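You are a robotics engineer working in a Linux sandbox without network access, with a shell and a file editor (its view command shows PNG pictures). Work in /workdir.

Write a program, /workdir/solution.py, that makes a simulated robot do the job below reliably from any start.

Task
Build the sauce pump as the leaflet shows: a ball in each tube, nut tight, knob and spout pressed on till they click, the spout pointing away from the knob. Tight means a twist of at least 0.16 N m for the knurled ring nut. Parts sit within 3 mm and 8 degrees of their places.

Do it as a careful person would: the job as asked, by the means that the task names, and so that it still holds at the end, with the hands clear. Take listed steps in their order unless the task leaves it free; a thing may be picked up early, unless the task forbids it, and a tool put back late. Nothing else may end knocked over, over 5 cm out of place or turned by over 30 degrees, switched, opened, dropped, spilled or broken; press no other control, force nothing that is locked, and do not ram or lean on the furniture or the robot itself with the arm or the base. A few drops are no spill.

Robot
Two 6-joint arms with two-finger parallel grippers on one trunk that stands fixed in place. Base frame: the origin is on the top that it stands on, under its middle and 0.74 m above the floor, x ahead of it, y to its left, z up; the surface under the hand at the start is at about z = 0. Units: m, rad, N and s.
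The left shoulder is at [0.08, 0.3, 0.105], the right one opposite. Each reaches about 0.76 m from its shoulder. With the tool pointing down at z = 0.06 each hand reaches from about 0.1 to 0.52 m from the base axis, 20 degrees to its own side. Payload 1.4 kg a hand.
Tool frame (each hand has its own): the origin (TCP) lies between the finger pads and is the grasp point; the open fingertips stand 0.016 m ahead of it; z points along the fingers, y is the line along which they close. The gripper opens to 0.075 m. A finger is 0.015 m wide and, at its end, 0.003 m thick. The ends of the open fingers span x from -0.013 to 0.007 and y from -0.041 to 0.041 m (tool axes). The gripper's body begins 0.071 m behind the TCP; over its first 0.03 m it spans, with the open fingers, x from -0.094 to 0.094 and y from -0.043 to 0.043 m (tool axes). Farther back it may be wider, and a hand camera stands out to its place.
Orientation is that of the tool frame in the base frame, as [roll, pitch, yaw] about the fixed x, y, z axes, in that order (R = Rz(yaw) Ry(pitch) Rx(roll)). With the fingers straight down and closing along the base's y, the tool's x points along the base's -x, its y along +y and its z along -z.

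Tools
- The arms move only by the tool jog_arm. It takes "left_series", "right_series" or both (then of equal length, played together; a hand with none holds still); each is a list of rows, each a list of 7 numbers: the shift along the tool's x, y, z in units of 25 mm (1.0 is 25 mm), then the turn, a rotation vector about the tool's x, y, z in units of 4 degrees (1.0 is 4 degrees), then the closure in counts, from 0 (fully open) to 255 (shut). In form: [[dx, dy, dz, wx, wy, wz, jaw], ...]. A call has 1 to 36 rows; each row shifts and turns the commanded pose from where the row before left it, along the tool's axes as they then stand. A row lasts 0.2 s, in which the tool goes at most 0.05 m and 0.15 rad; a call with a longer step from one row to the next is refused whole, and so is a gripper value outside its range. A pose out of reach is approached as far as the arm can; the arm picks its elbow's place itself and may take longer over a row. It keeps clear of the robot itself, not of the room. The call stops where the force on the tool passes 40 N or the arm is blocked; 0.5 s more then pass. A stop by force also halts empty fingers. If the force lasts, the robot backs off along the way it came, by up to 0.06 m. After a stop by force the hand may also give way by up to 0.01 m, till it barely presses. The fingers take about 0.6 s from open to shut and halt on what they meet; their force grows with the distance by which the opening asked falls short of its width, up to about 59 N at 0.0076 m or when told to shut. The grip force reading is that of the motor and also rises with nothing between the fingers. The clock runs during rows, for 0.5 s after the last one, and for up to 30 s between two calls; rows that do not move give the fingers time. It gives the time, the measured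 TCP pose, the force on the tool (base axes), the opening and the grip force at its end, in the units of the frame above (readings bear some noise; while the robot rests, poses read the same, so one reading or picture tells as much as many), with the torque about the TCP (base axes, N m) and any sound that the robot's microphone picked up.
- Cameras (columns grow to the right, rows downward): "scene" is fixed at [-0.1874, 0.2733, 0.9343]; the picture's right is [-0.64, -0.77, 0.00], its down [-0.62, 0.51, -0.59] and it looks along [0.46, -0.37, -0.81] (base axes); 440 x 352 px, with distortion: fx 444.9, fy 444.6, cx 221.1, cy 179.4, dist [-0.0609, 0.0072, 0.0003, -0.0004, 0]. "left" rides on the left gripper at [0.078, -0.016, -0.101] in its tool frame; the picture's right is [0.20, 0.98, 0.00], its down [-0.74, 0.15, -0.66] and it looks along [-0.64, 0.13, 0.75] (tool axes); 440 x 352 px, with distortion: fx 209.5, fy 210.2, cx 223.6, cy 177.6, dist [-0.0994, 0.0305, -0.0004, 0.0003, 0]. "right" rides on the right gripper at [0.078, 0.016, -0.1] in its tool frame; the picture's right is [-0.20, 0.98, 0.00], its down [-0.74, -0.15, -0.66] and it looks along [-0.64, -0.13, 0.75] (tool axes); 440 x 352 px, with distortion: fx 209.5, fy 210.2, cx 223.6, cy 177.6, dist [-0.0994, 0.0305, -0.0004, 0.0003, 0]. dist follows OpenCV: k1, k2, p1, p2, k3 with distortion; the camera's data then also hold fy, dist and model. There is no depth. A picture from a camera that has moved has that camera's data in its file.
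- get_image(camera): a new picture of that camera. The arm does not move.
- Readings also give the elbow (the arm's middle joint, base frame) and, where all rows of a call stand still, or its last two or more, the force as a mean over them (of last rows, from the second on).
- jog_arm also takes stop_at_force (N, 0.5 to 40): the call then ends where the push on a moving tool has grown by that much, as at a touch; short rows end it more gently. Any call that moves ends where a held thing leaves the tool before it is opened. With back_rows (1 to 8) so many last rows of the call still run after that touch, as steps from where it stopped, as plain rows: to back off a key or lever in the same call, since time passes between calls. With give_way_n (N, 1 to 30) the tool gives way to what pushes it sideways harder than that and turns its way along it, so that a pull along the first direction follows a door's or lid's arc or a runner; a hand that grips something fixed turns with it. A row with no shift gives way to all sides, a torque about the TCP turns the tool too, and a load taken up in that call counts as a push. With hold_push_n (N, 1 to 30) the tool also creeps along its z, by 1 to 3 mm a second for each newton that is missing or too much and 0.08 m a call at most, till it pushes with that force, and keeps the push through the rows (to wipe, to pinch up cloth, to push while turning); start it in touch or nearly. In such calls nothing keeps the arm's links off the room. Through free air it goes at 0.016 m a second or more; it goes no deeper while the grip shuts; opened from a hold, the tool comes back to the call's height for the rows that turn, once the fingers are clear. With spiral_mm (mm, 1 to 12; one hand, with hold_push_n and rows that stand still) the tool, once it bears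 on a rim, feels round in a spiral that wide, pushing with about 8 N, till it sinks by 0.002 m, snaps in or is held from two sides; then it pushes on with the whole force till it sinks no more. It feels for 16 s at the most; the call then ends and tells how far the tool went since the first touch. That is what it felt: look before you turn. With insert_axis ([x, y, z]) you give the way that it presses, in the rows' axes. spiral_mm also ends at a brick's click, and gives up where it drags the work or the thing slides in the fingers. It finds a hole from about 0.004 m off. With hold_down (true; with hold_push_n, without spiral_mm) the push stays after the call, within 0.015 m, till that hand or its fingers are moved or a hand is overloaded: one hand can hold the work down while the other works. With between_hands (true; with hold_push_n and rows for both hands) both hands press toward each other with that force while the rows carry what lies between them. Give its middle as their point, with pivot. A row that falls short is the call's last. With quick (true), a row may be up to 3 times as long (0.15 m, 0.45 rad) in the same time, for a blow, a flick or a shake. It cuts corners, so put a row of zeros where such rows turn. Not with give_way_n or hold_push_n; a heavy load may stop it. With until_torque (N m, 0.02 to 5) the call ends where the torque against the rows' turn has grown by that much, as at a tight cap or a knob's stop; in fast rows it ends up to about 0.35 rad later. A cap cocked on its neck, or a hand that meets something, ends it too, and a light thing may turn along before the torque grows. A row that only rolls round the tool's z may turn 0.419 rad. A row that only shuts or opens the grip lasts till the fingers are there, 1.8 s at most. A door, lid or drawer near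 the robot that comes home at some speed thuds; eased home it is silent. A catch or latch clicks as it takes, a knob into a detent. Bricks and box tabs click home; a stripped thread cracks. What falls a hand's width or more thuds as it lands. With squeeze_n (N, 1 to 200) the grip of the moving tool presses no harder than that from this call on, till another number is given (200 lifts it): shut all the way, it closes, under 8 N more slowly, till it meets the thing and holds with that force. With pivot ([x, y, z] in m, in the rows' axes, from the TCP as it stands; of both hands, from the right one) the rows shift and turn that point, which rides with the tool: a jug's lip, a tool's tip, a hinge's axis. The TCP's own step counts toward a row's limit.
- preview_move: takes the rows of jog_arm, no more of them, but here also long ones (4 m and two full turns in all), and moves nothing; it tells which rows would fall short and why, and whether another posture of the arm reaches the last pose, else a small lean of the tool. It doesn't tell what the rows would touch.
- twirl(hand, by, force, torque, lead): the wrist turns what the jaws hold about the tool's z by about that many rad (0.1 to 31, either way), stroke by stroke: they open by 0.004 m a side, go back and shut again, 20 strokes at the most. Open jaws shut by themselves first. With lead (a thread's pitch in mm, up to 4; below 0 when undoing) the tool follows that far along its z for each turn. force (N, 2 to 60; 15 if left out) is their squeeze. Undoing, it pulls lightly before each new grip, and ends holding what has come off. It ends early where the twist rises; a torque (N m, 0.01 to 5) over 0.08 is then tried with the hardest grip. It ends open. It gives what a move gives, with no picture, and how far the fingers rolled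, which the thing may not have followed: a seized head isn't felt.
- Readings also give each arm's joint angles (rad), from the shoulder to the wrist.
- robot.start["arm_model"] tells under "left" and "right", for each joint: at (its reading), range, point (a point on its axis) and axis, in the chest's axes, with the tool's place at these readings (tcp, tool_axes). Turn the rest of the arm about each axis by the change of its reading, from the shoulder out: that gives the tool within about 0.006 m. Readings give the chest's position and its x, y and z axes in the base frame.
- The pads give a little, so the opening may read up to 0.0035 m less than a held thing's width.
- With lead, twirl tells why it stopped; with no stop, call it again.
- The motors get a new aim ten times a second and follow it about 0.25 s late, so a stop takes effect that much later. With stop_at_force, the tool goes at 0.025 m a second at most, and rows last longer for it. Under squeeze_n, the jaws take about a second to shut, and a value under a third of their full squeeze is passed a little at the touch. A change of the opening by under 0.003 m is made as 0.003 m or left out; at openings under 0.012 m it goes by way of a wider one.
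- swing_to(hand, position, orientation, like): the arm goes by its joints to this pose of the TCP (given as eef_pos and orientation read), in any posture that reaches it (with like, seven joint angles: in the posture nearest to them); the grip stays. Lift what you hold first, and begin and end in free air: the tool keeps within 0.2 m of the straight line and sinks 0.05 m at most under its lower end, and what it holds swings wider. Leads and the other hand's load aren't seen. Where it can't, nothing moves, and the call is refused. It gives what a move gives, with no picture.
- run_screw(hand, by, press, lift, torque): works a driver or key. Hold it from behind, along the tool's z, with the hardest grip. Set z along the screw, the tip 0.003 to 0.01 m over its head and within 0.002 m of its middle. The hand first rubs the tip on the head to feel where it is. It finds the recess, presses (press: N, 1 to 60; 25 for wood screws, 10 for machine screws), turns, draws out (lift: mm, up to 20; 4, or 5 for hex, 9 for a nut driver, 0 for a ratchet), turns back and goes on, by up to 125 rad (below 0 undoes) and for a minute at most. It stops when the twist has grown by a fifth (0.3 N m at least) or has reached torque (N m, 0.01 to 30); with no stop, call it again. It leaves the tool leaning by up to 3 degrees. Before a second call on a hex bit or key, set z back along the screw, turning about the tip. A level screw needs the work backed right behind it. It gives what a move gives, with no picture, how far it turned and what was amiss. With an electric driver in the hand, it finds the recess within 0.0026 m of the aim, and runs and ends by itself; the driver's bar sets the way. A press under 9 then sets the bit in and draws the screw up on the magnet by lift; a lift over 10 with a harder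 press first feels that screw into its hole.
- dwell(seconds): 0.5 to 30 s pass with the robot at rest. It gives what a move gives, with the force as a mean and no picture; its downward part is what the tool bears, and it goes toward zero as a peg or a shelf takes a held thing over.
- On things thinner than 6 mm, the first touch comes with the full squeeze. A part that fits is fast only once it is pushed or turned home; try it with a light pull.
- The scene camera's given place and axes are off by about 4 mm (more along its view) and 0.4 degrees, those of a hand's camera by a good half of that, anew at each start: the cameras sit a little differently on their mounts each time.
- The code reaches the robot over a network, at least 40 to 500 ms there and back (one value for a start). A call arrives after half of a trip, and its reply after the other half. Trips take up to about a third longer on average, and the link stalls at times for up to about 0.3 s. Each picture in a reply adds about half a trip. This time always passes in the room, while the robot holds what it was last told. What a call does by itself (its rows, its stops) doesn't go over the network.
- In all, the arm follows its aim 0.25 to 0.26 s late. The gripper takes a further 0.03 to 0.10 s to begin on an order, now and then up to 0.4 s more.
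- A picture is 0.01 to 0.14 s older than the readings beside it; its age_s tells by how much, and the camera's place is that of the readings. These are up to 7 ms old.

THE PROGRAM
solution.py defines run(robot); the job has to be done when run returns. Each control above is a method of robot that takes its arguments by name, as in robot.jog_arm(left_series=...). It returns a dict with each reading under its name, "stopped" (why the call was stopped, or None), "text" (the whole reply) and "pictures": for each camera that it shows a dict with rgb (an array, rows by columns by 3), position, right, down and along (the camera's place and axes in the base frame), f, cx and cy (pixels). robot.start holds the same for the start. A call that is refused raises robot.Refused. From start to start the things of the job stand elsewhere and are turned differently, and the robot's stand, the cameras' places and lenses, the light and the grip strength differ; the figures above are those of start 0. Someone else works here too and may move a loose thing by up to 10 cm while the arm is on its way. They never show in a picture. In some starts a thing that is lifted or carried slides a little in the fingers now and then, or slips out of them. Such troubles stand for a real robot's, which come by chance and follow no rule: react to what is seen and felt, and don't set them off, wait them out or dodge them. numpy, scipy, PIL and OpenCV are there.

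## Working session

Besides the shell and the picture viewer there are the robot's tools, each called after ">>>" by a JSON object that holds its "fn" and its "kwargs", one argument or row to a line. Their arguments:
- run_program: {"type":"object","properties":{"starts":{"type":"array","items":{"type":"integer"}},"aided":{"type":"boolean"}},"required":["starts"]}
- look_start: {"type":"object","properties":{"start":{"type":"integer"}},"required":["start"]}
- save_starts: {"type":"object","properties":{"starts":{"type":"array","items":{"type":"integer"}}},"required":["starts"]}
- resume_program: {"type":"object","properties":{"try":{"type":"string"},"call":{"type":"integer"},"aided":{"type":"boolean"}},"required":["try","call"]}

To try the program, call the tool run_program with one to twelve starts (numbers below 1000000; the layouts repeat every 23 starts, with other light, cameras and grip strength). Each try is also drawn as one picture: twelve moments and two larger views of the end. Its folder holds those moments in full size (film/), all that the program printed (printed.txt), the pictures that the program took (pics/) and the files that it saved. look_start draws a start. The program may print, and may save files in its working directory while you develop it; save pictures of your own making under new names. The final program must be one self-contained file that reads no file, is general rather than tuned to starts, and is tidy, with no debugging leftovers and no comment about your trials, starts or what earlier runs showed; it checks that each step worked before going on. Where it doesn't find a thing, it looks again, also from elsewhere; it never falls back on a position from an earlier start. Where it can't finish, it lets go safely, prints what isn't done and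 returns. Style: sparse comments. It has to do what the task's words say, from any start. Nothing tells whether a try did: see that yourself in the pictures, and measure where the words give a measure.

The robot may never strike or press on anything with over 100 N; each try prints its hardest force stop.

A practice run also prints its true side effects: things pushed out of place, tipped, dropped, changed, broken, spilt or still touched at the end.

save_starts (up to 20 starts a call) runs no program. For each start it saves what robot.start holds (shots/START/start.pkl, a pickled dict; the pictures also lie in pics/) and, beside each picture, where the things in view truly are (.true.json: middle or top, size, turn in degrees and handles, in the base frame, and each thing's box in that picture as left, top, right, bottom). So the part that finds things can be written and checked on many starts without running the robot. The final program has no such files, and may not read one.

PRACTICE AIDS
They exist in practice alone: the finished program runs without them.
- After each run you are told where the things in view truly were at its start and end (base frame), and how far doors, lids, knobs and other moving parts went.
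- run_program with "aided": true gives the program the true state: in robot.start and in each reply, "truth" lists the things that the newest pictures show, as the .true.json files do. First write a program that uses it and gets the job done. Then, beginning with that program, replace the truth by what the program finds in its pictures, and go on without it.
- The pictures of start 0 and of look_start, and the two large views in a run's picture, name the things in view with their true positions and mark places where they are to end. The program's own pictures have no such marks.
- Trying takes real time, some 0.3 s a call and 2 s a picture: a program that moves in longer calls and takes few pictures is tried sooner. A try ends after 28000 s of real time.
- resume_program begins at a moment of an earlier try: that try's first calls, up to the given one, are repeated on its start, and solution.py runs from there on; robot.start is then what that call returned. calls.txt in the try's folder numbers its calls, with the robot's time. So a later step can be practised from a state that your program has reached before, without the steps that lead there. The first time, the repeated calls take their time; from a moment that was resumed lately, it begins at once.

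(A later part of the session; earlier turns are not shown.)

```bash
cd /workdir && cat src/10_geometry.py src/20_shapes.py src/30_parts.py
```

```text
"""Builds the sauce pump.

The hand cameras fit the outlines of the parts. One Kalman filter holds the parts' places together with the
errors of the arms, so every picture also calibrates the arm that took it. Lengths are in m, shapes in mm.
"""
import contextlib
import functools

import cv2
import numpy as np
from scipy.linalg import block_diag
from scipy.sparse.csgraph import dijkstra
from scipy.spatial import ConvexHull, cKDTree
from scipy.spatial.transform import Rotation

cv2.setNumThreads(1)
RANDOM = np.random.default_rng(0)
UP = np.array([0.0, 0.0, 1.0])


class Trouble(Exception):
    """A step went wrong in a way that a new attempt may mend."""


# ---------------------------------------------------------------- geometry

def size(v):
    return np.sqrt((np.asarray(v) ** 2).sum(-1))


def unit(v):
    return v / np.maximum(size(v), 1e-12)[..., None]


def pose(p=(0, 0, 0), R=np.eye(3)):
    p, R = np.asarray(p, float), np.asarray(R, float)
    T = np.zeros(np.broadcast_shapes(p.shape[:-1], R.shape[:-2]) + (4, 4))
    T[..., :3, :3], T[..., :3, 3], T[..., 3, 3] = R, p, 1
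    return T


def shift(x=0.0, y=0.0, z=0.0):
    return pose(np.stack(np.broadcast_arrays(x, y, z), -1))


def about(axis, angle):
    T = np.zeros(np.shape(angle) + (4, 4))
    i, j = (axis + 1) % 3, (axis + 2) % 3
    T[..., axis, axis] = T[..., 3, 3] = 1
    T[..., i, i] = T[..., j, j] = np.cos(angle)
    T[..., j, i] = np.sin(angle)
    T[..., i, j] = -T[..., j, i]
    return T


def inv(T):
    R = np.swapaxes(T[..., :3, :3], -1, -2)
    return pose(-(R @ T[..., :3, 3:])[..., 0], R)


def put(T, P):
    """Points P (one, or rows of them) carried by the poses T."""
    if np.ndim(P) == 1:
        return T[..., :3, :3] @ P + T[..., :3, 3]
    return P @ np.swapaxes(T[..., :3, :3], -1, -2) + T[..., None, :3, 3]


def rotation(v):
    return Rotation.from_rotvec(np.reshape(v, (-1, 3))).as_matrix().reshape(np.shape(v) + (3,))


def nudge(T, x):
    """T shifted by x[:3] and turned about its own origin by x[3:]."""
    return pose(T[..., :3, 3] + x[..., :3], rotation(x[..., 3:]) @ T[..., :3, :3])


def gap(A, B):
    """The nudge that takes A to B."""
    R = B[..., :3, :3] @ np.swapaxes(A[..., :3, :3], -1, -2)
    turn = Rotation.from_matrix(R.reshape(-1, 3, 3)).as_rotvec().reshape(R.shape[:-1])
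    return np.concatenate([B[..., :3, 3] - A[..., :3, 3], turn], -1)


def lever(r):
    """Takes a nudge about one point to the same motion about a point r farther on."""
    G = np.eye(6)
    G[:3, 3:] = np.cross(np.eye(3), r).T
    return G


def grid(*axes):
    return np.stack(np.meshgrid(*axes, indexing="ij"), -1).reshape(-1, len(axes))


def all_round(n):
    return np.arange(n) * 2 * np.pi / n


def globe(n):
    z, a = np.linspace(1, -1, 2 * n + 1)[1::2], np.arange(n) * np.pi * (3 - np.sqrt(5))
    return np.c_[np.sqrt(1 - z * z) * np.cos(a), np.sqrt(1 - z * z) * np.sin(a), z]


def yaw(T):
    return np.arctan2(T[..., 1, 0], T[..., 0, 0])


def lean(T):
    return np.arccos(np.clip(T[..., 2, 2], -1, 1))


DIRECTIONS = globe(110)


# ---------------------------------------------------------------- shapes

def circle(r, z, x=0.0, y=0.0, n=32):
    return np.c_[x + r * np.cos(all_round(n)), y + r * np.sin(all_round(n)), np.full(n, z)]


def lathe(profile, x=0.0, y=0.0, n=32):
    return np.array([circle(max(r, 1e-3), z, x, y, n) for r, z in profile])


def rounded(hx, hy, r, z):
    a = np.concatenate([np.linspace(k, k + 1, 6) for k in range(4)]) * np.pi / 2
    sx, sy = np.repeat([1, -1, -1, 1], 6), np.repeat([1, 1, -1, -1], 6)
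    return np.c_[sx * (hx - r) + r * np.cos(a), sy * (hy - r) + r * np.sin(a), np.full(24, z)]


def capped(rings):
    ends = [ring.mean(0) + (ring - ring.mean(0)) * 1e-4 for ring in (rings[0], rings[-1])]
    return np.array([ends[0], *rings, ends[1]])


def block(lo, hi):
    ring = np.array([[hi[0], hi[1]], [lo[0], hi[1]], [lo[0], lo[1]], [hi[0], lo[1]]], float)
    return capped([np.c_[ring, np.full(4, z)] for z in (lo[2], hi[2])])


def pipe(path, r, n=16):
    """Rings round a path that lies in the x-z plane."""
    leg = unit(np.diff(path, axis=0))
    along = unit(np.vstack([leg[:1], leg[:-1] + leg[1:], leg[-1:]]))
    ring = circle(r, 0, n=n)
    return np.array([[x, 0, z] + np.outer(ring[:, 0], [tz, 0, -tx]) + np.outer(ring[:, 1], [0, 1, 0])
                     for (x, z), (tx, tz) in zip(path, along)])


def bent(corners, fillets):
    corners, t = np.array(corners, float), np.linspace(0, 1, 5)[:, None]
    bends = [(1 - t) ** 2 * (b + unit(a - b) * k) + 2 * t * (1 - t) * b + t * t * (b + unit(c - b) * k)
             for a, b, c, k in zip(corners, corners[1:], corners[2:], fillets)]
    return np.vstack([corners[:1], *bends, corners[-1:]])


def spread(a, b, step):
    """For each line from a to b, points about a step apart, and the line that each belongs to."""
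    count = np.maximum(np.round(size(b - a) / step), 1).astype(int)
    i = np.repeat(np.arange(len(a)), count)
    part = (np.arange(len(i)) - np.repeat(np.cumsum(count) - count, count) + 0.5) / count[i]
    return a[i] + (b - a)[i] * part[:, None], i, (size(b - a) / count)[i]


def thinned(P, step):
    return P[np.unique(np.round(P / step).astype(int), axis=0, return_index=True)[1]]


class Shape:
    """Skins stretched over rings, with the edges that a camera can see of them."""

    def __init__(self, skins, step=2.5):
        lines, faces = [], []
        for g in skins:
            h = np.roll(g, -1, 1)
            n = unit(np.cross(h[1:] - g[:-1], g[1:] - h[:-1]))
            wide = size(h - g) > 0.05
            lines.append([v[wide[1:-1]] for v in (g[1:-1], h[1:-1], n[:-1], n[1:])])
            lines.append([v[wide[1:] & wide[:-1]] for v in (g[:-1], g[1:], n, np.roll(n, 1, 1))])
            faces += [np.stack(t, 2).reshape(-1, 3, 3) for t in ((g[:-1], h[:-1], h[1:]), (g[:-1], h[1:], g[1:]))]
        a, b, n1, n2 = (np.vstack(v) for v in zip(*lines))
        folded = (n1 * n2).sum(1) < 0.99999
        a, b, n1, n2 = a[folded], b[folded], n1[folded], n2[folded]
        self.P, i, self.length = spread(a / 1000, b / 1000, step / 1000)
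        self.tangent, self.n1, self.n2 = unit(b - a)[i], n1[i], n2[i]
        self.sharp = (self.n1 * self.n2).sum(1) < 0.8
        faces = np.vstack(faces) / 1000
        n = np.cross(faces[:, 1] - faces[:, 0], faces[:, 2] - faces[:, 0])
        self.faces, self.normals, self.areas = (v[size(n) > 1e-7] for v in (faces, unit(n), size(n) / 2))
        self.middle = (self.P.min(0) + self.P.max(0)) / 2
        self.radius = size(self.P - self.middle).max()

    def surface(self, n):
        """Points strewn evenly over the shape, with their normals."""
        i = RANDOM.choice(len(self.faces), n, p=self.areas / self.areas.sum())
        return (RANDOM.dirichlet(np.ones(3), n)[..., None] * self.faces[i]).sum(1), self.normals[i]

    def hides(self, eye, P, slack=0.0015):
        """Which of the points P the shape hides from the eye, all in the shape's frame."""
        rays = P - eye
        far = size(rays)
        near = size(np.cross(rays, self.middle - eye)) < self.radius * far
        hidden = np.zeros(len(P), bool)
        if near.any():
            faces = self.faces[((eye - self.faces[:, 0]) * self.normals).sum(1) > 1e-5] - eye
            w = np.linalg.inv(faces).transpose(2, 0, 1).astype(np.float32) @ rays[near].T.astype(np.float32)
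            hidden[near] = ((w.min(0) >= 0) & (w.sum(0) > 1 + slack / far[near])).any(0)
        return hidden

    def edges(self, eye):
        front1, front2 = (((eye - self.P) * n).sum(1) > 0 for n in (self.n1, self.n2))
        i = np.flatnonzero((front1 != front2) | (self.sharp & front1))
        return i[~self.hides(eye, self.P[i])]


# ---------------------------------------------------------------- the parts

BIG_TUBE, SMALL_TUBE, TUBE_TOP = -0.0309, 0.0343, 0.130
CROCK_TOP, CROCK_FLOOR = 0.110, 0.006
PEGS = np.array([(-90, 35, 9.3, 27), (-25, 35, 10.5, 27), (-95, -40, 6, 16), (-45, -40, 6, 16), (15, -40, 5, 17),
                 (80, -40, 5, 17)])


def crock_skins():
    profile = ((2, 0), (0, 2), (0, 108.2), (0.7, 109.4), (2, 110), (3.9, 110), (5.2, 109.4), (5.9, 108.2), (5.9, 6))
    return [np.array([rounded(75 - i, 50 - i, 15 - i, z) for i, z in profile])]


def body_skins():
    big, small = BIG_TUBE * 1000, SMALL_TUBE * 1000
    a, b = np.linspace(1.525, 2 * np.pi - 1.525, 18), np.linspace(-1.525, 1.525, 14)
    foot = np.c_[np.r_[big + 20 * np.cos(a), small + 17 * np.cos(b)], np.r_[20 * np.sin(a), 17 * np.sin(b)]]
    return [capped([np.c_[foot, np.full(32, z)] for z in (0, 15)]),
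            lathe([(18, 15), (18, 130), (14.8, 130), (14.8, 15)], big),
            lathe([(10.9, 15), (10.9, 130), (7.8, 130), (7.8, 15)], small)]


def lid_skins():
    return [block((-76, -51, 0), (76, 51, 2)), block((-40, 48.6, 2), (40, 51, 17)),
            block((-40, -51, 2), (40, -48.6, 17)),
            lathe([(20, 2), (19, 2), (19, 0)], -30), lathe([(13.2, 2), (12.2, 2), (12.2, 0)], 35)]


def spout_skins():
    path = bent([(0, 36.6), (0, 61.2), (57.5, 69.2), (69.9, 50.8)], (13.2, 9.5))
    tip = path[-1] + unit(path[-1] - path[-2]) * 9.8
    return [lathe([(11.2, 8), (12.4, 0), (15, 0), (15, 29.8), (5.4, 36.6), (5.4, 36.7)]), pipe(path, 5.4),
            capped(pipe(np.array([path[-1], tip]), 6))]


def leaflet_skins():
    return [put(shift(0, -96, 4.7) @ about(0, np.radians(60)), block((-210, 0, -3), (210, 301.4, 0)))]


def board_skins():
    pegs = [lathe([(r, 10), (r, z), (0, z)], x, y, 16) for x, y, r, z in PEGS]
    return [block((-125, -70, 0), (125, 70, 10))] + pegs


class Kind:
    """What is known of a sort of part. Its origin is at its foot and its z points up when it stands.

    rests: the ways it may lie, as (axis, degrees about it, spread in rad).
    """

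    def __init__(self, name, skins, colour, rests, holds=(), mass=0.01, squeeze=0, lathed=False, flips=False, least=0.3):
        self.name, self.colour, self.holds, self.mass, self.squeeze = name, colour, holds, mass, squeeze
        self.lathed, self.flips, self.least = lathed, flips, least
        self.shape = Shape(skins)
        self.rests = np.array([about(axis, np.radians(angle)) for axis, angle, _ in rests])
        self.wobble = np.array([rest[2] for rest in rests])
        step = float(np.clip(self.shape.radius / 20, 0.002, 0.01))
        strewn = self.shape.surface(int(4 * self.shape.areas.sum() / step ** 2))[0]
        self.points = np.vstack([thinned(self.shape.P, 0.002), thinned(strewn, step)])
        self.hull = thinned(self.points, max(0.008, self.shape.radius / 8))
        self.corners = self.points[np.unique((self.points @ DIRECTIONS.T).argmax(0))]

    @functools.cache
    def aspect(self, direction):
        """Samples as seen from a direction: edges, points a little along them, the surface and a halo round it."""
        shape = self.shape
        eye = shape.middle + DIRECTIONS[direction] * (0.3 + shape.radius)
        i, face = RANDOM.permutation(shape.edges(eye)), shape.surface(300)[0]
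        halo = shape.P[np.resize(i, 400)]
        halo = halo + unit(np.cross(halo - eye, RANDOM.normal(size=(400, 3)))) * (0.004 + 0.06 * shape.radius)
        beside = [~shape.hides(eye, 2 * (halo + k * (shape.P[np.resize(i, 400)] - halo)) - eye) for k in (0, 0.7)]
        groups = (shape.P[i], shape.P[i] + shape.tangent[i] * 0.001, face[~shape.hides(eye, face)], halo[np.all(beside, 0)])
        return np.float32([np.resize(group, (48, 3)) for group in groups])


class Hold:
    """A place to grip: the fingers close across the z of its frame, or only along its y if it is flat.

    They may reach `below` under its origin; `deepest` is how far up the pads it may come.
    """

    def __init__(self, frame, width, below, deepest=0.0, cost=0.0, flat=False):
        self.frame, self.cost, self.flat = pose(frame[:3, 3] / 1000, frame[:3, :3]), cost, flat
        self.width, self.below, self.deepest = width / 1000, below / 1000, deepest / 1000


STANDING, LYING, LEANING, HEAD_DOWN = (0, 0, 0), (0, 90, 0.1), (0, 40, 0.15), (0, 180, 0)
CROCK = Kind("crock", crock_skins(), "tan", [STANDING])
BOARD = Kind("board", board_skins(), "tan", [STANDING])
LEAFLET = Kind("leaflet", leaflet_skins(), "white", [STANDING])
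BODY = Kind("body", body_skins(), "steel", [STANDING, LYING, (0, -90, 0.1)], mass=0.25, squeeze=200,
            holds=[Hold(shift(-30.9, 0, 118), 36, 30), Hold(shift(34.3, 0, 118), 21.8, 30, cost=0.5)])
LID = Kind("lid", lid_skins(), "steel", [STANDING], mass=0.12, squeeze=200,
           holds=[Hold(shift(x, y, 11), 2.4, 7.5, cost=abs(x) / 50, flat=True) for x in (-15, 0, 15) for y in (-49.8, 49.8)])
SPOUT = Kind("spout", spout_skins(), "steel", [(0, 100, 0.15), (0, -100, 0.15), (1, 42, 0.1)], mass=0.06, squeeze=200,
             least=0.25, holds=[Hold(shift(z=17), 30, 17, 2), Hold(shift(20, 0, 64) @ about(1, 1.43), 10.8, 99, 4, 1.5)])
SPRING = Kind("spring", [lathe([(12.4, 0), (12.4, 50), (10.2, 50), (10.2, 0), (12.4, 0)])], "steel", [STANDING, LYING],
              lathed=True, flips=True, squeeze=15, least=0.25, holds=[Hold(shift(z=40), 25, 12, 2)])
BALL = Kind("ball", [lathe([(6.4 * np.sin(t), 6.4 - 6.4 * np.cos(t)) for t in np.linspace(0, np.pi, 13)], n=24)],
            "steel", [STANDING], lathed=True, squeeze=20, least=0.25, holds=[Hold(shift(z=6.4), 12.8, 6.4)])
PLUNGER = Kind("plunger", [lathe([(0, 0), (14.1, 0), (14.1, 15.5), (6, 15.5), (6, 113.5), (4.5, 115), (0, 115)])],
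               "steel", [STANDING, LYING], lathed=True, mass=0.08, squeeze=200,
               holds=[Hold(shift(z=102), 12, 30), Hold(shift(z=85), 12, 10, cost=0.5)])
NUT = Kind("nut", [lathe([(0, 0), (23.9, 0), (23.9, 22.2), (22.1, 24), (6.4, 24), (6.4, 14)])], "steel", [STANDING],
           lathed=True, mass=0.06, squeeze=40, holds=[Hold(shift(z=13), 47.8, 12)])
COLLAR = Kind("collar", [lathe([(7.1, 6.5), (7.1, 0), (12.8, 0), (12.8, 13), (7.1, 13), (7.1, 6.5)])], "white",
              [STANDING, LEANING, LYING], lathed=True, flips=True, squeeze=20, holds=[Hold(shift(z=7.5), 25.6, 6.5)])
KNOB = Kind("knob", [lathe([(0, 0), (11.2, 0), (11.2, 15), (20.2, 17), (20.2, 25), (15.6, 32), (0, 32)])], "red",
            [STANDING, (0, 60, 0.2), HEAD_DOWN], lathed=True, squeeze=200, holds=[Hold(shift(z=21), 40.4, 18, 2)])


class Thing:
    """A part in the room. While a hand holds it, T is its pose in the tool frame."""

    def __init__(self, kind, T):
        self.kind, self.T, self.hand, self.missed = kind, T, None, 0

    def where(self):
        return self.T if self.hand is None else self.hand.tool() @ self.T
```

```bash
cd /workdir && cat src/40_arm.py src/50_view.py
```

```text
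# ---------------------------------------------------------------- the arms

LINKS = np.array([0.02, 0.264, 0.245, 0.06, 0.074, 0.1663, 0.044])
LOW = np.array([-2.583, -1.535, 0.035, -1.535, 0.035, -2.059])
HIGH = np.array([3.019, 2.059, 3.054, 1.535, 3.106, 2.059])
STIFFNESS = np.array([80.0, 80, 80, 10, 10, 10])
FRICTION = np.array([5, 6, 9, -7, -6.5, 6.5]) / 1000  # as lag in rad; the signs make a shake cancel at the tool
SHAKE = np.geomspace(3.5, 1.5, 7) * (-1) ** np.arange(7)
SWEEP = np.array([0.4, 0.45, 0.4, 0.25, 0.2, 0.1])  # roughly how far the hand goes per rad of each joint
OPEN = 0.075

# How far the true arm may be from its readings. The last two change as it moves.
DOUBTS = dict(zero=[0.01, 0.015, 0.02, 0.06, 0.025, 0.035], flex=[0.002, 0.003, 0.01], play=[0.002] * 3 + [0.005] * 3,
              links=[0.0015] * 7, base=[0.02] * 3 + [0.015] * 3, mount=[0.002] * 3 + [0.003] * 3,
              drift=[0.002] * 3 + [0.003] * 3, slack=[0.001] * 3 + [0.003] * 3)
DOUBT = np.concatenate(list(DOUBTS.values()))
SLOT = {name: slice(end - len(v), end)
        for (name, v), end in zip(DOUBTS.items(), np.cumsum([len(v) for v in DOUBTS.values()]))}

# Sections of a finger from its root to its tip: z, back and front x, thickness, gap to the pad's plane.
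FINGER = np.array([[-66, -50, 13, 20, 3], [-55, -41, 7.8, 23.3, 3.5], [-18, -30.5, 7.8, 7.7, 0], [16, -7, 5.2, 2.3, 0]])


def finger_rings(swell):
    rings = capped([np.array([[f + swell, g, z], [f + swell, t + swell, z], [b - swell, min(t, 8) + swell, z],
                              [b - swell, 0, z]]) + [0, 0, swell] for z, b, f, t, g in FINGER])
    return rings, (rings * [1, -1, 1])[:, ::-1]


def finger_balls():
    balls = []
    for z in (14.5, 11, 7, 3, -1, -6, -11, -17, -24, -32, -41, -51, -60):
        back, front, thick = (np.interp(z, FINGER[:, 0], FINGER[:, k]) for k in (1, 2, 3))
        r = max(thick / 2, 1.5)
        back = min(back, -11)
        balls += [(x, r, z, r) for x in np.linspace(back + r, front - r, int((front - back) / (2 * r + 1)) + 1)]
    return np.array(balls) / 1000


FINGER_RINGS, FINGER_BALLS = finger_rings(0), finger_balls()
FINGERS, STOUT_FINGERS = ([Shape([rings]) for rings in finger_rings(swell)] for swell in (0, 1.2))
PALM = Shape([block((-94, -45, -104), (4, 45, -66)), block((-78, -34, -205), (-10, 34, -104)),
              block((4, -32, -125), (94, 32, -88))])
PALM_BALLS = np.array([(x, y, -86, 21) for x in (-76, -46, -16) for y in (-27, 0, 27)]
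                      + [(-44, 0, z, 37) for z in (-120, -145, -170)]
                      + [(x, 0, -118, 12) for x in (5, 25, 45, 65)]) / 1000
LIMB = Shape([block((-36, -36, -30), (36, 36, 290))])


def chain(side, q, links=LINKS):
    """The frames of upper arm, forearm, wrist and tool at the joint angles q."""
    q, L = np.moveaxis(q, -1, 0), np.moveaxis(links, -1, 0)
    upper = shift(0.06, 0.3 * side, 0.105) @ about(2, -side * q[0]) @ shift(L[0]) @ about(1, q[1])
    fore = upper @ shift(z=L[1]) @ about(1, q[2])
    wrist = fore @ shift(-L[3], 0, L[2]) @ about(1, q[3])
    hand = wrist @ shift(z=L[4]) @ about(0, -side * (q[4] - np.pi / 2)) @ about(2, -side * q[5])
    return upper, fore, wrist, hand @ shift(L[6], 0, L[5])


def joints(side, T):
    """The joint angles at which the tool reads T; nan where it is out of reach."""
    w = put(T, np.array([-LINKS[6], 0, -LINKS[5]])) - [0.06, 0.3 * side, 0.105]
    heading = np.arctan2(w[..., 1], w[..., 0])
    M = about(2, -heading) @ T
    pitch = (np.arctan2(M[..., 0, 2], M[..., 2, 2]) + np.pi / 4) % (2 * np.pi) - np.pi / 4
    swing = -np.arcsin(np.clip(M[..., 1, 2], -1, 1))
    roll = yaw(about(0, -swing) @ about(1, -pitch) @ M)
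    x, h = size(w[..., :2]) - LINKS[0] - LINKS[4] * np.sin(pitch), w[..., 2] - LINKS[4] * np.cos(pitch)
    a, b = LINKS[1], np.hypot(LINKS[2], LINKS[3])
    bend = (x * x + h * h - a * a - b * b) / (2 * a * b)
    bend = np.arccos(np.where(abs(bend) < 1, bend, np.nan))
    q2 = np.arctan2(x, h) - np.arctan2(b * np.sin(bend), a + b * np.cos(bend))
    q3 = bend + np.arctan2(LINKS[3], LINKS[2])
    return np.stack([-side * heading, q2, q3, pitch - q2 - q3, np.pi / 2 - side * swing, -side * roll], -1)


def leeway(q):
    """How far the joints are from their stops, from a straight elbow and from a folded wrist."""
    room = np.minimum(q - LOW - [0, 0, 0.45, 0, 0.3, 0], HIGH - q - [0, 0, 0.2, 0, 0.3, 0]).min(-1)
    return np.nan_to_num(room, nan=-1.0)


def weight_torques(q):
    wrist = 1.5 * np.sin(q[..., 1:4].sum(-1)) * np.sin(q[..., 4])
    fore = q[..., 1] + q[..., 2]
    elbow = wrist + 4.6 * np.sin(fore) - 1.1 * np.cos(fore)
    return np.stack([elbow + 8 * np.sin(q[..., 1]), elbow, wrist], -1)


def seen_pose(picture):
    axes = np.c_[picture["right"], picture["down"], picture["along"]]
    return pose(picture["position"], Rotation.from_matrix(axes).as_matrix())


class Arm:
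    """One arm: its calibration, and a drive that makes up for the friction and softness of its joints."""

    def __init__(self, robot, name):
        self.robot, self.name, self.side = robot, name, 1.0 if name == "left" else -1.0
        self.errors = np.zeros(len(DOUBT))
        self.way, self.bias, self.travelled = np.zeros(6), np.zeros(6), np.zeros(6)
        self.held, self.jaw, self.heard, self.q = None, 0.0, "", None
        self.read(robot.start)
        self.goal = self.aim = self.q
        self.aim_known, self.usable, self.parked, self.first_view = False, False, False, None
        self.mount = inv(chain(self.side, self.q)[3]) @ seen_pose(robot.start["pictures"][name])

    def read(self, reply):
        turn = Rotation.from_euler("xyz", reply[self.name + "_orientation"]).as_matrix()
        self.now_at(joints(self.side, pose(reply[self.name + "_eef_pos"], turn)))
        self.width = reply[self.name + "_gripper_width"]
        self.heard += " ".join(line for line in reply["text"].lower().splitlines() if "sound" in line)

    def now_at(self, q):
        if self.q is not None:
            self.travelled += abs(q - self.q)
            self.way = np.clip(self.way + (q - self.q) / 0.005, -1, 1)
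        self.q = q

    def frames(self, q, errors=None, way=0.0):
        e = self.errors if errors is None else errors
        true = q + e[..., SLOT["zero"]] + e[..., SLOT["drift"]] + e[..., SLOT["slack"]] + e[..., SLOT["play"]] * way
        true[..., 1:4] += e[..., SLOT["flex"]] * weight_torques(q)
        foot = shift(0.06, 0.3 * self.side)
        base = nudge(foot, e[..., SLOT["base"]]) @ inv(foot)
        return [base @ T for T in chain(self.side, true, LINKS + e[..., SLOT["links"]])]

    def tool(self, errors=None):
        return self.frames(self.q, errors, self.way)[3]

    def eye(self, errors=None):
        """The camera in the tool frame."""
        return nudge(self.mount, (self.errors if errors is None else errors)[..., SLOT["mount"]])

    def solve(self, T, exact=True, way=0.0):
        """The joint readings at which the tool truly is at T."""
        foot = shift(0.06, 0.3 * self.side)
        rough = foot @ inv(nudge(foot, self.errors[SLOT["base"]]))
        want = joints(self.side, rough @ T)
        q = want - self.errors[SLOT["zero"]]
        for _ in range(2 * exact):
            q = q + want - joints(self.side, rough @ self.frames(q, way=way)[3])
        return q

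    def balls(self, q, opening):
        """Spheres that cover the arm at the joint readings q: centres, radii and how many belong to the fingers."""
        upper, fore, wrist, tool = self.frames(q)
        finger = FINGER_BALLS + [0, opening / 2, 0, 0]
        hand = np.vstack([finger, finger * [1, -1, 1, 1], PALM_BALLS, [*put(self.mount, -0.009 * UP), 0.021]])
        along = np.linspace(0, 1, 7)[:, None]
        groups = [(tool, hand), (wrist, np.array([[0, 0, 0, 0.04], [0, 0, 0.04, 0.036], [0.045, 0, 0.074, 0.04]])),
                  (fore, along * [0, 0, 0.21, 0] + [-0.055, 0, 0.02, 0.038]),
                  (upper, along * [0, 0, 0.264, 0] + [0, 0, 0, 0.048])]
        centres = np.concatenate([put(T, b[:, :3]) for T, b in groups], -2)
        return centres, np.concatenate([b[:, 3] for _, b in groups]), 2 * len(finger)

    def opening(self):
        return OPEN * (1 - self.jaw / 255)

    def load(self):
        return None if self.held is None else put(self.held.T, self.held.kind.hull)

    def fingers(self, shapes=FINGERS):
        return [(shape, shift(y=sign * self.width / 2)) for shape, sign in zip(shapes, (1, -1))]

    def solids(self):
        upper, fore, _, tool = self.frames(self.q, way=self.way)
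        return ([(shape, tool @ T) for shape, T in self.fingers(STOUT_FINGERS)]
                + [(PALM, tool), (LIMB, upper), (LIMB, fore @ shift(-0.055))])

    def effort(self, q, force, point):
        """How far the joints' aims must lead for a force at a point of the tool frame."""
        P = put(chain(self.side, q[..., None, :] + np.vstack([np.zeros(6), np.eye(6) * 1e-5]))[3], point)
        return ((P[..., 1:, :] - P[..., :1, :]) * np.asarray(force)[..., None, :]).sum(-1) / 1e-5 / STIFFNESS

    def sag(self, q):
        if self.held is None:
            return self.bias
        kind = self.held.kind
        return self.bias + self.effort(q, UP * 9.8 * kind.mass, put(self.held.T, kind.shape.middle))

    def synchronise(self):
        """Learns the commanded pose by naming one. Only in free air."""
        T = chain(self.side, self.q + self.sag(self.q))[3]
        self.read(self.robot.swing_to(hand=self.name, position=T[:3, 3].tolist(),
                                      orientation=Rotation.from_matrix(T[:3, :3]).as_euler("xyz").tolist()))
        self.aim, self.goal, self.aim_known = joints(self.side, T), self.q, True

    def send(self, aims, **options):
        aims = np.vstack([self.aim, np.clip(aims, LOW + 0.005, HIGH - 0.005)])
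        T = chain(self.side, aims)[3]
        step = gap(T[:-1], T[1:])
        pieces = np.maximum(size(step[:, :3]) / 0.046, size(step[:, 3:]) / 0.14).astype(int) + 1
        aims = np.vstack([aims[:1]] + [np.linspace(a, b, n + 1)[1:] for a, b, n in zip(aims, aims[1:], pieces)])
        T = chain(self.side, aims)[3]
        rows = gap(np.eye(4), inv(T[:-1]) @ T[1:]) / np.repeat([0.025, np.radians(4)], 3)
        rows = np.c_[rows, np.full(len(rows), self.jaw)]
        for first in range(0, len(rows), 36):
            reply = self.robot.jog_arm(**{self.name + "_series": rows[first:first + 36].tolist()}, **options)
            self.read(reply)
            if reply["stopped"]:
                self.goal = self.aim = self.q
                self.aim_known = False
                raise Trouble(f"the {self.name} arm {reply['stopped']}")
        self.aim = aims[-1]

    def drive(self, path, lead=0.0, shake=0.0, settle=False):
        """Goes through the joint readings of path, one a row. A shake frees the joints of their friction."""
        path = np.atleast_2d(path)
        if shake:
            extra = np.outer((-1) ** np.arange(len(path)), FRICTION) * shake
        else:
            extra = np.clip(np.diff(path, axis=0, prepend=self.goal[None]) / 0.001, -1, 1) * abs(FRICTION)
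        aims = path + self.sag(path) + lead
        end = aims[-1] + np.outer(np.r_[SHAKE, 0] if settle else [0], FRICTION)
        self.goal = path[-1]
        self.send(np.vstack([aims + extra, end if settle or shake else aims[-1] + extra[-1]]))
        if settle or shake:
            self.way = self.way / 2
            self.travelled += 0.005

    def line(self, T, step=0.012, start=None):
        """The joint readings that take the tool straight to T."""
        start = self.frames(self.goal)[3] if start is None else start
        x = gap(start, T)
        n = int(max(size(x[:3]), size(x[3:]) * 0.15) / step) + 1
        path = self.solve(nudge(start, np.linspace(0, 1, n + 1)[1:, None] * x))
        if (leeway(path) < -0.02).any():
            raise Trouble(f"the {self.name} arm does not reach")
        return path

    def reach(self, T, tolerance=0.0007, step=0.012):
        """Goes straight to T, in free air, and makes up for what the joints fall short."""
        self.drive(self.line(T, step), settle=True)
        for _ in range(4):
            if size(gap(self.tool(), T)[:3]) < tolerance:
                break
            self.bias = np.clip(self.bias + 0.75 * (self.solve(T, way=self.way) - self.q), -0.05, 0.05)
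            self.drive(self.goal, settle=True)

    def set_jaw(self, opening, squeeze=None):
        self.jaw = float(np.clip(255 * (1 - opening / OPEN), 0, 255))
        self.send(np.tile(self.aim, (1 if squeeze is None else 2, 1)), **({"squeeze_n": squeeze} if squeeze else {}))


# ---------------------------------------------------------------- pictures

ROWS = 250  # the gripper fills the rest of the picture


def pick(image, uv):
    flat = np.asarray(uv, np.float32).reshape(-1, 2)
    padded = np.resize(flat, (-(-len(flat) // 500) * 500, 2)).reshape(-1, 500, 2)
    values = cv2.remap(image, padded, None, cv2.INTER_LINEAR)
    return values.reshape(padded.size // 2, -1)[:len(flat)].reshape(*uv.shape[:-1], -1)


def doubled(n):
    """A direction without its sign."""
    return np.stack([n[..., 0] ** 2 - n[..., 1] ** 2, 2 * n[..., 0] * n[..., 1]], -1)


def chroma(rgb):
    tone = np.log(rgb.astype(np.float32) + 8)
    return tone - tone[..., 1:2] * np.float32([1, 0, 1])


class View:
    """A picture of a hand camera. T is the camera's pose: x right, y down, z ahead."""

    def __init__(self, picture, arm, others):
        self.rgb = np.array(picture["rgb"][:ROWS], np.uint8)
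        self.f = np.array([picture["f"], picture.get("fy", picture["f"])])
        self.c = np.array([picture["cx"], picture["cy"]])
        self.k = np.asarray(picture.get("dist", np.zeros(5)), float)
        self.arm, self.q, self.way, self.others = arm, arm.q, arm.way, others
        self.T = arm.tool() @ arm.eye()
        self.fingers = arm.fingers()
        self.mask_fingers()

    def mask_fingers(self, rim=7):
        taken = np.ones(self.rgb.shape[:2], np.uint8)
        taken[3:-2, 4:-3] = 0
        for shape, T in self.fingers:
            self.cover(taken, put(inv(self.arm.eye()) @ T, shape.P), rim)
        self.free = taken == 0

    def cover(self, mask, P, rim):
        """Marks the hull of the points P, given in the camera's frame."""
        uv = self.lens(P[P[:, 2] > 0.01])
        uv = uv[(abs(uv - self.c) < 1.4 * self.c).all(1)]
        if len(uv):
            hull = cv2.convexHull(np.round(uv).astype(np.int32))
            cv2.fillConvexPoly(mask, hull, 1)
            cv2.polylines(mask, [hull], True, 1, rim)

    @functools.lru_cache(8)
    def slopes(self):
        tone = cv2.GaussianBlur(np.log(self.rgb.astype(np.float32) + 25), (0, 0), 0.7)
        gx, gy = (cv2.Sobel(tone, -1, *d, scale=0.125) for d in ((1, 0), (0, 1)))
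        return gx, gy, 3 * float(np.sqrt(np.percentile((gx * gx + gy * gy)[::3, ::3].sum(2), 35))) + 0.009

    def edge_field(self):
        """Direction and clearness of the edge at each pixel."""
        gx, gy, grain = self.slopes()
        xx, yy, xy = (np.einsum("ijk,ijk->ij", a, b) for a, b in ((gx, gx), (gy, gy), (gx, gy)))
        return np.dstack([xx - yy, 2 * xy]) * (self.free / (xx + yy + grain ** 2))[..., None]

    def lens(self, Q):
        (k1, k2, p1, p2, _), (fx, fy), (cx, cy) = self.k.tolist(), self.f.tolist(), self.c.tolist()
        depth = np.maximum(Q[..., 2], 1e-3)
        x, y = Q[..., 0] / depth, Q[..., 1] / depth
        r2 = np.minimum(x * x + y * y, 4)
        bulge = 1 + (k1 + k2 * r2) * r2 + 2 * (p2 * x + p1 * y)
        return np.stack([(x * bulge + p2 * r2) * fx + cx, (y * bulge + p1 * r2) * fy + cy], -1)

    def rays(self, uv):
        matrix = np.array([[self.f[0], 0, self.c[0]], [0, self.f[1], self.c[1]], [0, 0, 1]])
        x = cv2.undistortPoints(np.array(uv, float)[:, None], matrix, self.k)[:, 0]
        return np.c_[x, np.ones(len(x))] @ self.T[:3, :3].T

    def project(self, P):
        return self.lens((P - self.T[:3, 3]) @ self.T[:3, :3])

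    def sees(self, uv):
        h, w = self.free.shape
        return self.free[np.clip(uv[..., 1] + 0.5, 0, h - 1).astype(int), np.clip(uv[..., 0] + 0.5, 0, w - 1).astype(int)]

    def hidden(self, P, others):
        hidden = np.zeros(len(P), bool)
        for shape, T in others:
            back = inv(T)
            hidden[~hidden] = shape.hides(put(back, self.T[:3, 3]), put(back, P[~hidden]))
        return hidden

    def visible_edges(self, shape, T, others):
        i = shape.edges(put(inv(T), self.T[:3, 3]))
        return i[~self.hidden(put(T, shape.P[i]), others + self.others)]

    def trace(self, shape, T, i):
        """For the edge points i: pixels, normals, lengths in pixels, and how a nudge moves them along the normals."""
        P = put(T, shape.P[i])
        uv = self.project(P)
        slope = (self.project(P[:, None] + np.eye(3) * 1e-5) - uv[:, None]) / 1e-5
        along = ((shape.tangent[i] @ T[:3, :3].T)[..., None] * slope).sum(1)
        n = unit(along[:, ::-1] * [-1, 1])
        g = (slope * n[:, None]).sum(2)
        return uv, n, np.minimum(size(along) * shape.length[i], 4), np.c_[g, np.cross(P - T[:3, 3], g)]

    def seek(self, uv, n, reach):
        """Along each normal, the offset of the likeliest edge and how clear that is."""
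        s = np.arange(-reach - 0.5, reach + 0.6, 0.5)
        spots = (uv[:, None] + s[None, :, None] * n[:, None]).astype(np.float32)
        gx, gy, grain = self.slopes()
        gx, gy = (cv2.remap(g, spots, None, cv2.INTER_CUBIC) for g in (gx, gy))
        across = ((gx * n[:, 0, None, None] + gy * n[:, 1, None, None]) ** 2).sum(2)
        along = (gx * gx + gy * gy).sum(2) - across
        e = np.sqrt(across)
        peak = (e[:, 1:-1] >= e[:, :-2]) & (e[:, 1:-1] > e[:, 2:]) & self.sees(spots[:, 1:-1])
        clear = (np.maximum(across - 3 * along, 0) / (across + grain ** 2))[:, 1:-1] * peak
        i, j = np.arange(len(uv)), (clear * e[:, 1:-1] ** 0.3 * np.exp(-(s[1:-1] / reach) ** 2)).argmax(1)
        a, b, c = e[i, j], e[i, j + 1], e[i, j + 2]
        return s[j + 1] + 0.25 * np.clip((a - c) / np.minimum(a - 2 * b + c, -1e-9), -1, 1), clear[i, j]

    def evidence(self, shape, T, i, reach):
        """Linear equations for the nudge that fits the edge points i: slopes, offsets, weights, length in view."""
        uv, n, length, J = self.trace(shape, T, i)
        seen = self.sees(uv)
        if not seen.any():
            return J[seen], length[seen], length[seen], 0.0
        offset, clear = self.seek(uv[seen], n[seen], reach)
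        return J[seen], offset, clear * length[seen], length[seen].sum()


def search(items, edges, S):
    """The nudges, within their covariance S, that lay the items' edge points best on the pictures' edges."""
    picked, metric, total = [], np.zeros_like(S), 1e-9
    for k, ((view, shape, T, _), i) in enumerate(zip(items, edges)):
        uv, n, length, J = view.trace(shape, T, i)
        seen = length * view.sees(uv)
        metric[6 * k:6 * k + 6, 6 * k:6 * k + 6] = J.T @ (J * seen[:, None])
        total += seen.sum()
        picked.append((shape.P[i], doubled(n), length * (abs(uv - view.c) < view.c + 30).all(1)))
    values, axes = np.linalg.eigh(S)
    root = axes * np.sqrt(np.maximum(values, 0))
    values, axes = np.linalg.eigh(root.T @ metric @ root / total)
    pixels, root = np.sqrt(values[values > 0.3]), root @ axes[:, values > 0.3]
    blur = size(pixels)
    if blur < 1.6:
        return np.zeros((len(items), 6)), blur
    share = 260 / sum(length.sum() for _, _, length in picked)
    chosen = [RANDOM.random(len(length)) < length * share for _, _, length in picked]
    fields = {view: view.edge_field() for view, _, _, _ in items}
    z = RANDOM.normal(0, 1.25, (3000 if blur > 8 else 800, len(pixels)))
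    for sigma, keep in ((6, 60), (4, 40), (2.5, 25), (1.6, 12), (1.0, 1)):
        if sigma > 0.75 * blur + 0.5:
            continue
        blurred = {view: cv2.GaussianBlur(field, (0, 0), sigma) for view, field in fields.items()}
        x, score = (z @ root.T).reshape(len(z), -1, 6), np.zeros(len(z))
        for k, ((view, _, T, _), (P, want, length), i) in enumerate(zip(items, picked, chosen)):
            if i.any():
                uv = view.lens(put(inv(view.T) @ nudge(T, x[:, k]), P[i]))
                weight = np.maximum(length[i], 1 / share)[:, None] / total
                score += (pick(blurred[view], uv) * want[i] * weight).sum((1, 2)) * max(sigma, 1.5)
        best = z[np.argsort(0.006 * (z * z).sum(1) - score)[:keep]]
        step = np.minimum(0.5 * sigma / pixels, 0.4)
        z = np.vstack([best, best[RANDOM.integers(keep, size=500)] + RANDOM.normal(0, step, (500, len(step)))])
    return (root @ z[0]).reshape(-1, 6), blur


def fit(items, S):
    """Fits items (view, shape, pose, what may hide it) whose nudges have the joint covariance S.

    Returns for each its nudge, information matrix and vector, the share of its outline found, that outline's length
    in pixels, and lastly how many pixels the search had to span.
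    """
    n = len(items)
    edges = [view.visible_edges(shape, T, others) for view, shape, T, others in items]
    x, blur = search(items, edges, S)
    H, g, traced = np.zeros((n, 6, 6)), np.zeros((n, 6)), np.zeros((n, 6))
    levers = [lever(-T[:3, :3] @ shape.middle) for _, shape, T, _ in items]
    flaws = np.array([G @ np.diag(np.repeat([0.0003, 0.003], 3) ** 2) @ G.T for G in levers])
    for reach in (3, 2.5, 2, 1.5, 1.5) if blur > 0.8 else (2, 1.5, 1.5):
        rows = []
        for k, (view, shape, T, others) in enumerate(items):
            if size((x[k] - traced[k]) * np.repeat([1, 0.04], 3)) > 0.003:
                edges[k], traced[k] = view.visible_edges(shape, nudge(T, x[k]), others), x[k]
            J, offset, weight, length = view.evidence(shape, nudge(T, x[k]), edges[k], reach)
            rows.append((J, offset + J @ x[k], weight, length))
        for _ in range(4):
            for k, (J, offset, weight, _) in enumerate(rows):
                w = 0.6 * weight / (1 + ((J @ x[k] - offset) * 2.5 / reach) ** 2) ** 2
                H[k], g[k] = J.T @ (J * w[:, None]), J.T @ (w * offset)
            damp = np.linalg.inv(np.eye(6) + H @ flaws)
            H, g = damp @ H, (damp @ g[..., None])[..., 0]
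            x = (S @ np.linalg.solve(np.eye(6 * n) + block_diag(*H) @ S, g.ravel())).reshape(n, 6)
    found = np.array([(weight * np.exp(-(J @ y - offset) ** 2)).sum() for y, (J, offset, weight, _) in zip(x, rows)])
    length = np.array([row[3] for row in rows])
    return x, H, g, found / np.maximum(length, 1), length, blur
```

```bash
cd /workdir && cat src/60_belief.py src/70_room.py
```

```text
# ---------------------------------------------------------------- what is known

def doubt(T, spans, point=None):
    """The covariance of a nudge of T, from spans along and about the axes through a point."""
    G = np.eye(6) if point is None else lever(T[:3, 3] - point)
    return G @ np.diag(np.square(spans)) @ G.T


def resting(across, turn=0.0):
    return [across, across, 0.0002, 0.002, 0.002, turn]


class Belief:
    """A Kalman filter over the errors of both arms and the poses of all things."""

    def __init__(self, robot):
        self.robot, self.things = robot, []
        self.arms = [Arm(robot, "left"), Arm(robot, "right")]
        self.slots = {arm: np.arange(len(DOUBT)) + k * len(DOUBT) for k, arm in enumerate(self.arms)}
        self.P = np.diag(np.tile(DOUBT, 2) ** 2)
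        for arm in self.arms:
            self.update(self.arm_slopes(arm)[0][:3], np.eye(3) / 0.005 ** 2, np.zeros(3))

    def other(self, arm):
        return self.arms[arm is self.arms[0]]

    def add(self, kind, T, spans):
        thing = Thing(kind, T)
        self.slots[thing] = np.arange(6) + len(self.P)
        self.P = np.pad(self.P, (0, 6))
        self.things.append(thing)
        self.reset(thing, T, spans)
        return thing

    def reset(self, thing, T, spans, point=None):
        i = self.slots[thing]
        thing.T, self.P[i], self.P[:, i] = T, 0, 0
        self.P[np.ix_(i, i)] = doubt(T, spans, point)

    def loosen(self, things, spans, point=None):
        """Allows for the things having moved as one."""
        point = things[0].T[:3, 3] if point is None else point
        i = np.concatenate([self.slots[t] for t in things])
        G = np.vstack([lever(t.T[:3, 3] - point) for t in things])
        self.P[np.ix_(i, i)] += G @ np.diag(np.square(spans)) @ G.T

    def age(self, arm):
        """The errors that go with an arm's posture fade as it moves."""
        for name, far in (("drift", size(arm.travelled) / 0.8), ("slack", arm.travelled / 0.006)):
            i, keep = self.slots[arm][SLOT[name]], np.exp(-far) * np.ones(6)
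            arm.errors[SLOT[name]] *= keep
            self.P[i] *= keep[:, None]
            self.P[:, i] *= keep
            self.P[i, i] += (1 - keep ** 2) * DOUBT[SLOT[name]] ** 2
        arm.travelled = np.zeros(6)

    def arm_slopes(self, arm):
        """How the state nudges an arm's tool and its camera."""
        errors = arm.errors + np.vstack([np.zeros(len(DOUBT)), np.eye(len(DOUBT)) * 1e-5])
        tool = arm.tool(errors)
        slopes = np.zeros((2, 6, len(self.P)))
        for A, T in zip(slopes, (tool, tool @ arm.eye(errors))):
            A[:, self.slots[arm]] = gap(T[0], T[1:]).T / 1e-5
        return slopes

    def slopes(self, thing):
        A = np.zeros((6, len(self.P)))
        if thing.hand is None:
            A[:, self.slots[thing]] = np.eye(6)
            return A
        R = thing.hand.tool()[:3, :3]
        A[:, self.slots[thing]] = np.kron(np.eye(2), R)
        return A + lever(R @ thing.T[:3, 3]) @ self.arm_slopes(thing.hand)[0]

    def update(self, A, H, g):
        cross = self.P @ A.T
        gain = cross @ np.linalg.inv(np.eye(len(A)) + H @ A @ cross)
        self.P -= gain @ H @ cross.T
        self.P = (self.P + self.P.T) / 2
        x = gain @ g
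        for arm in self.arms:
            arm.errors += x[self.slots[arm]]
        for thing in self.things:
            thing.T = nudge(thing.T, x[self.slots[thing]])

    def photograph(self, arm):
        picture = self.robot.get_image(camera=arm.name)["pictures"][arm.name]
        arm.now_at(joints(arm.side, seen_pose(picture) @ inv(arm.mount)))
        for each in self.arms:
            self.age(each)
        return View(picture, arm, self.other(arm).solids())

    def sight_fingers(self, view):
        """Finds from the fingers' outlines how the camera sits on its mount."""
        arm, camera = view.arm, view.T
        pair = Shape([put(shift(y=T[1, 3] * 1000), rings) for rings, (_, T) in zip(FINGER_RINGS, view.fingers)])
        pair.sharp[:] = False
        view.T, view.free, others, view.others = arm.eye(), np.ones_like(view.free), view.others, []
        view.free[ROWS - 16:] = False
        A = np.zeros((6, len(self.P)))
        A[:, self.slots[arm][SLOT["mount"]]] = -lever(-view.T[:3, 3])
        _, H, g, support, _, _ = fit([(view, pair, np.eye(4), [])], A @ self.P @ A.T)
        if support[0] > 0.3:
            self.update(A, H[0], g[0])
        view.T, view.others = camera, others
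        view.mask_fingers()

    def observe(self, view, things):
        """Measures things in the arm's present view. Tells of each that should show well whether it is there."""
        arm, solids = view.arm, {t: (t.kind.shape, t.where()) for t in self.things}
        view.T = arm.tool() @ arm.eye()
        things = [t for t in things if view.sees(view.project(put(t.where(), t.kind.hull))).mean() > 0.1
                  and size(t.where()[:3, 3] - view.T[:3, 3]) < 0.25 + 12 * t.kind.shape.radius]
        if not things:
            return {}
        camera = self.arm_slopes(arm)[1]
        A = np.array([self.slopes(t) - lever(t.where()[:3, 3] - view.T[:3, 3]) @ camera for t in things])
        items = [(view, *solids[t], [solids[other] for other in solids if other is not t]) for t in things]
        _, H, g, support, length, blur = fit(items, np.vstack(A) @ self.P @ np.vstack(A).T)
        good = (support > [t.kind.least for t in things]) & (length > 20)
        if blur > 5 and (support * length)[good].sum() < 0.35 * length.sum() + 7 * blur:
            good[:] = False
        if good.any():
            self.update(np.vstack(A[good]), block_diag(*H[good]), g[good].ravel())
            view.T = arm.tool() @ arm.eye()
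        full = [800 * t.kind.shape.radius / size(t.where()[:3, 3] - view.T[:3, 3]) for t in things]
        return {t: ok for t, ok, some, enough in zip(things, good, length, full) if ok or some > enough}

    def review(self, views):
        """Measures all things in earlier views. Returns those that showed."""
        shown = set()
        for view in views:
            arm = view.arm
            now = arm.q, arm.way
            arm.now_at(view.q)
            arm.way = view.way
            self.age(arm)
            shown |= {thing for thing, there in self.observe(view, self.things).items() if there}
            arm.now_at(now[0])
            arm.way = now[1]
        return shown


# ---------------------------------------------------------------- moving about

POLE = np.array([[0, 0, 0.01, 0.062], [0, 0, 0.05, 0.045]]
                + [[0.015 - 0.3 * z, 0, z, 0.028] for z in np.arange(0.08, 0.66, 0.03)])
TALLEST = 0.135


class Room(Belief):
    """Plans moves that keep clear of the things, the furniture and the robot."""

    def all_of(self, kind):
        return [t for t in self.things if t.kind is kind]

    def before_wall(self, P):
        """How far the points are in front of the leaflet's prop, behind which nothing is known."""
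        room = np.ones(P.shape[:-1])
        for leaflet in self.all_of(LEAFLET):
            room = 0.09 - (P - leaflet.T[:3, 3]) @ leaflet.T[:3, 1]
        return room

    def ground(self, P):
        height = np.zeros(P.shape[:-1])
        for board in self.all_of(BOARD):
            height += 0.01 * (abs((P - board.T[:3, 3]) @ board.T[:3, :2]) < [0.127, 0.072]).all(-1)
        return height

    def obstacles(self, arm, skip=(), parked=False):
        """A function that gives the clearance of the arm and its load at rows of joint readings."""
        points = [put(t.T, t.kind.points) for t in self.things if t.hand is None and t not in skip]
        tree = cKDTree(np.vstack(points + [[[0, 0, -1]]]), balanced_tree=False)
        other = self.other(arm)
        robot = [POLE] + [[[0.06, 0.3 * a.side, z, 0.05] for z in (0.02, 0.06)] for a in self.arms]
        if not (parked and other.usable):
            centres, radii, fingers = other.balls(other.q, other.width)
            robot.append(np.c_[centres, np.maximum(radii, 0.01)][np.r_[:fingers:9, fingers:len(radii)]])
        robot = np.vstack(robot)
        robot_tree = cKDTree(robot[:, :3])

        def clearance(q, opening=None, load=None, floor=0.0, tips=0.0):
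            """floor: a height to stay above. tips: how much nearer to the ground the fingers may come."""
            centres, radii, fingers = arm.balls(q, max(arm.width, arm.opening()) if opening is None else opening)
            is_finger = np.arange(len(radii)) < fingers
            radii = radii + 0.004 * ~is_finger
            shoulder = size(centres[:, -7:] - centres[:, [-18]]).min(1) - 0.08
            height = centres[..., 2] - np.maximum(self.ground(centres) - tips * is_finger, np.c_[floor] - tips)
            if load is not None:
                carried = put(arm.frames(q)[3], load)
                centres, radii = np.concatenate([carried, centres], 1), np.r_[np.full(len(load), 0.002), radii]
                height = np.c_[carried[..., 2] - 0.5 * np.c_[floor], height]
            room = np.minimum(tree.query(centres, distance_upper_bound=0.08)[0], self.before_wall(centres))
            far, i = robot_tree.query(centres[:, :-7], 2, distance_upper_bound=0.13)
            far = (far - np.r_[robot[:, 3], 0][i]).min(2) - 0.008
            room[:, :-7] = np.minimum(room[:, :-7], np.minimum(far, height[:, :-7]))
            return np.minimum((room - radii).min(1), shoulder)

        return clearance

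    def route(self, arm, goal, margin=0.018):
        """The corners of a short free way through random postures. Away from its ends it stays above all parts."""
        clearance, load = self.obstacles(arm), arm.load()
        nodes = ends = np.array([arm.goal, goal])
        at_ends, end_points = clearance(ends, load=load) - 0.002, arm.frames(ends)[3][:, :3, 3]

        def free(q):
            need = np.minimum((at_ends + 0.15 * size((q[:, None] - ends) * SWEEP)).min(1), margin)
            away = size((arm.frames(q)[3][:, None, :3, 3] - end_points)[..., :2])
            floor = np.clip((end_points[:, 2] - 0.1 + 1.2 * away).min(1), 0, TALLEST - 0.01)
            reachable = leeway(q) > min(0.02, leeway(ends).min() - 0.01)
            return (clearance(q, load=load, floor=floor) >= need) & reachable

        tested = {}
        for stray in (0, 0.12, 0.25, 0.45, 0.8):
            mix = np.clip(RANDOM.uniform(-0.3, 1.3, (90, 1)), 0, 1)
            q = ends[0] + mix * (ends[1] - ends[0]) + stray * RANDOM.normal([0, -0.9, 0, 0, 0, 0], 0.7, (90, 6))
            if not stray:
                q = (ends[:, None] - np.outer([0.12, 0.25, 0.4], [0, 1, 0, -0.2, 0, 0])).reshape(-1, 6)
            nodes = np.vstack([nodes, q[free(q)][:35]])
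            cost = size((nodes[:, None] - nodes) * SWEEP) + 0.03
            for (a, b), ok in tested.items():
                cost[a, b] = cost[b, a] = cost[a, b] * ok
            for _ in range(70):
                before, way = dijkstra(cost, indices=0, return_predecessors=True)[1], [1]
                if before[1] < 0:
                    break
                while way[0]:
                    way.insert(0, before[way[0]])
                for a, b in zip(way, way[1:]):
                    if (a, b) not in tested:
                        tested[a, b] = free(np.linspace(nodes[a], nodes[b], int(cost[a, b] / 0.012) + 2)).all()
                    if not tested[a, b]:
                        cost[a, b] = cost[b, a] = 0
                        break
                else:
                    return nodes[way]
        raise Trouble(f"the {arm.name} arm finds no free way")

    def travel(self, arm, goal, settle=False):
        if not arm.aim_known:
            arm.synchronise()
        corners, path = self.route(arm, goal), []
        speed = 1.0 if arm.held is None else 0.7
        for a, b in zip(corners, corners[1:]):
            rows = int(max(size((b - a) * SWEEP) / 0.05, size(b - a) / 0.15) / speed) + 1
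            t = np.linspace(0, 1, rows + 2)[1:]
            path.append(a + np.outer(t - np.sin(2 * np.pi * t) / 14, b - a))
        arm.parked, arm.bias = False, arm.bias / 2
        arm.drive(np.vstack(path), settle=settle)

    def park(self, arm):
        if arm.usable and not arm.parked:
            q = np.array([self.stance(arm, heading) for heading in (-0.4, 0, 0.4, 0.8)])
            self.travel(arm, q[self.first_clear(arm, q, 0.03) or 0])
            arm.parked = True

    def outlooks(self, arm, targets, near, far, n=1500):
        """Random joint readings that put one of the targets into the clear part of the picture, and the cameras."""
        targets = targets[RANDOM.integers(len(targets), size=n)]
        heading = np.arctan2(targets[:, 1] - 0.3 * arm.side, targets[:, 0] - 0.06)
        a = RANDOM.uniform([-0.7, 1.6, -1, -2], [0.7, 3.3, 1, 2], (n, 4)).T
        camera = about(2, heading + a[0]) @ about(1, a[1]) @ about(0, a[2]) @ about(2, a[3]) @ arm.eye()
        spot = unit(RANDOM.uniform([-0.3, -0.6, 1], [0.3, -0.35, 1], (n, 3))) * RANDOM.uniform(near, far, (n, 1))
        camera[:, :3, 3] = targets - (camera[:, :3, :3] @ spot[..., None])[..., 0]
        q = arm.solve(camera @ inv(arm.eye()), exact=False)
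        good = leeway(q) > 0.06
        return q[good], camera[good]

    def first_clear(self, arm, q, margin, floor=0.0):
        """The index of the first of the joint readings that has this margin, with the other arm parked."""
        clearance = self.obstacles(arm, parked=True)
        for first in range(0, min(len(q), 200), 20):
            good = np.flatnonzero(clearance(q[first:first + 20], load=arm.load(), floor=floor) > margin)
            if len(good):
                return first + good[0]
        return None

    def stance(self, arm, heading, tilt=0.45, reach=0.2, height=0.25):
        """A posture with the hand drawn in over the arm's foot; a positive heading is toward the middle."""
        T = shift(0.06, 0.3 * arm.side) @ about(2, -arm.side * heading) @ shift(reach, 0, height) @ about(1, np.pi - tilt)
        return joints(arm.side, T)
```

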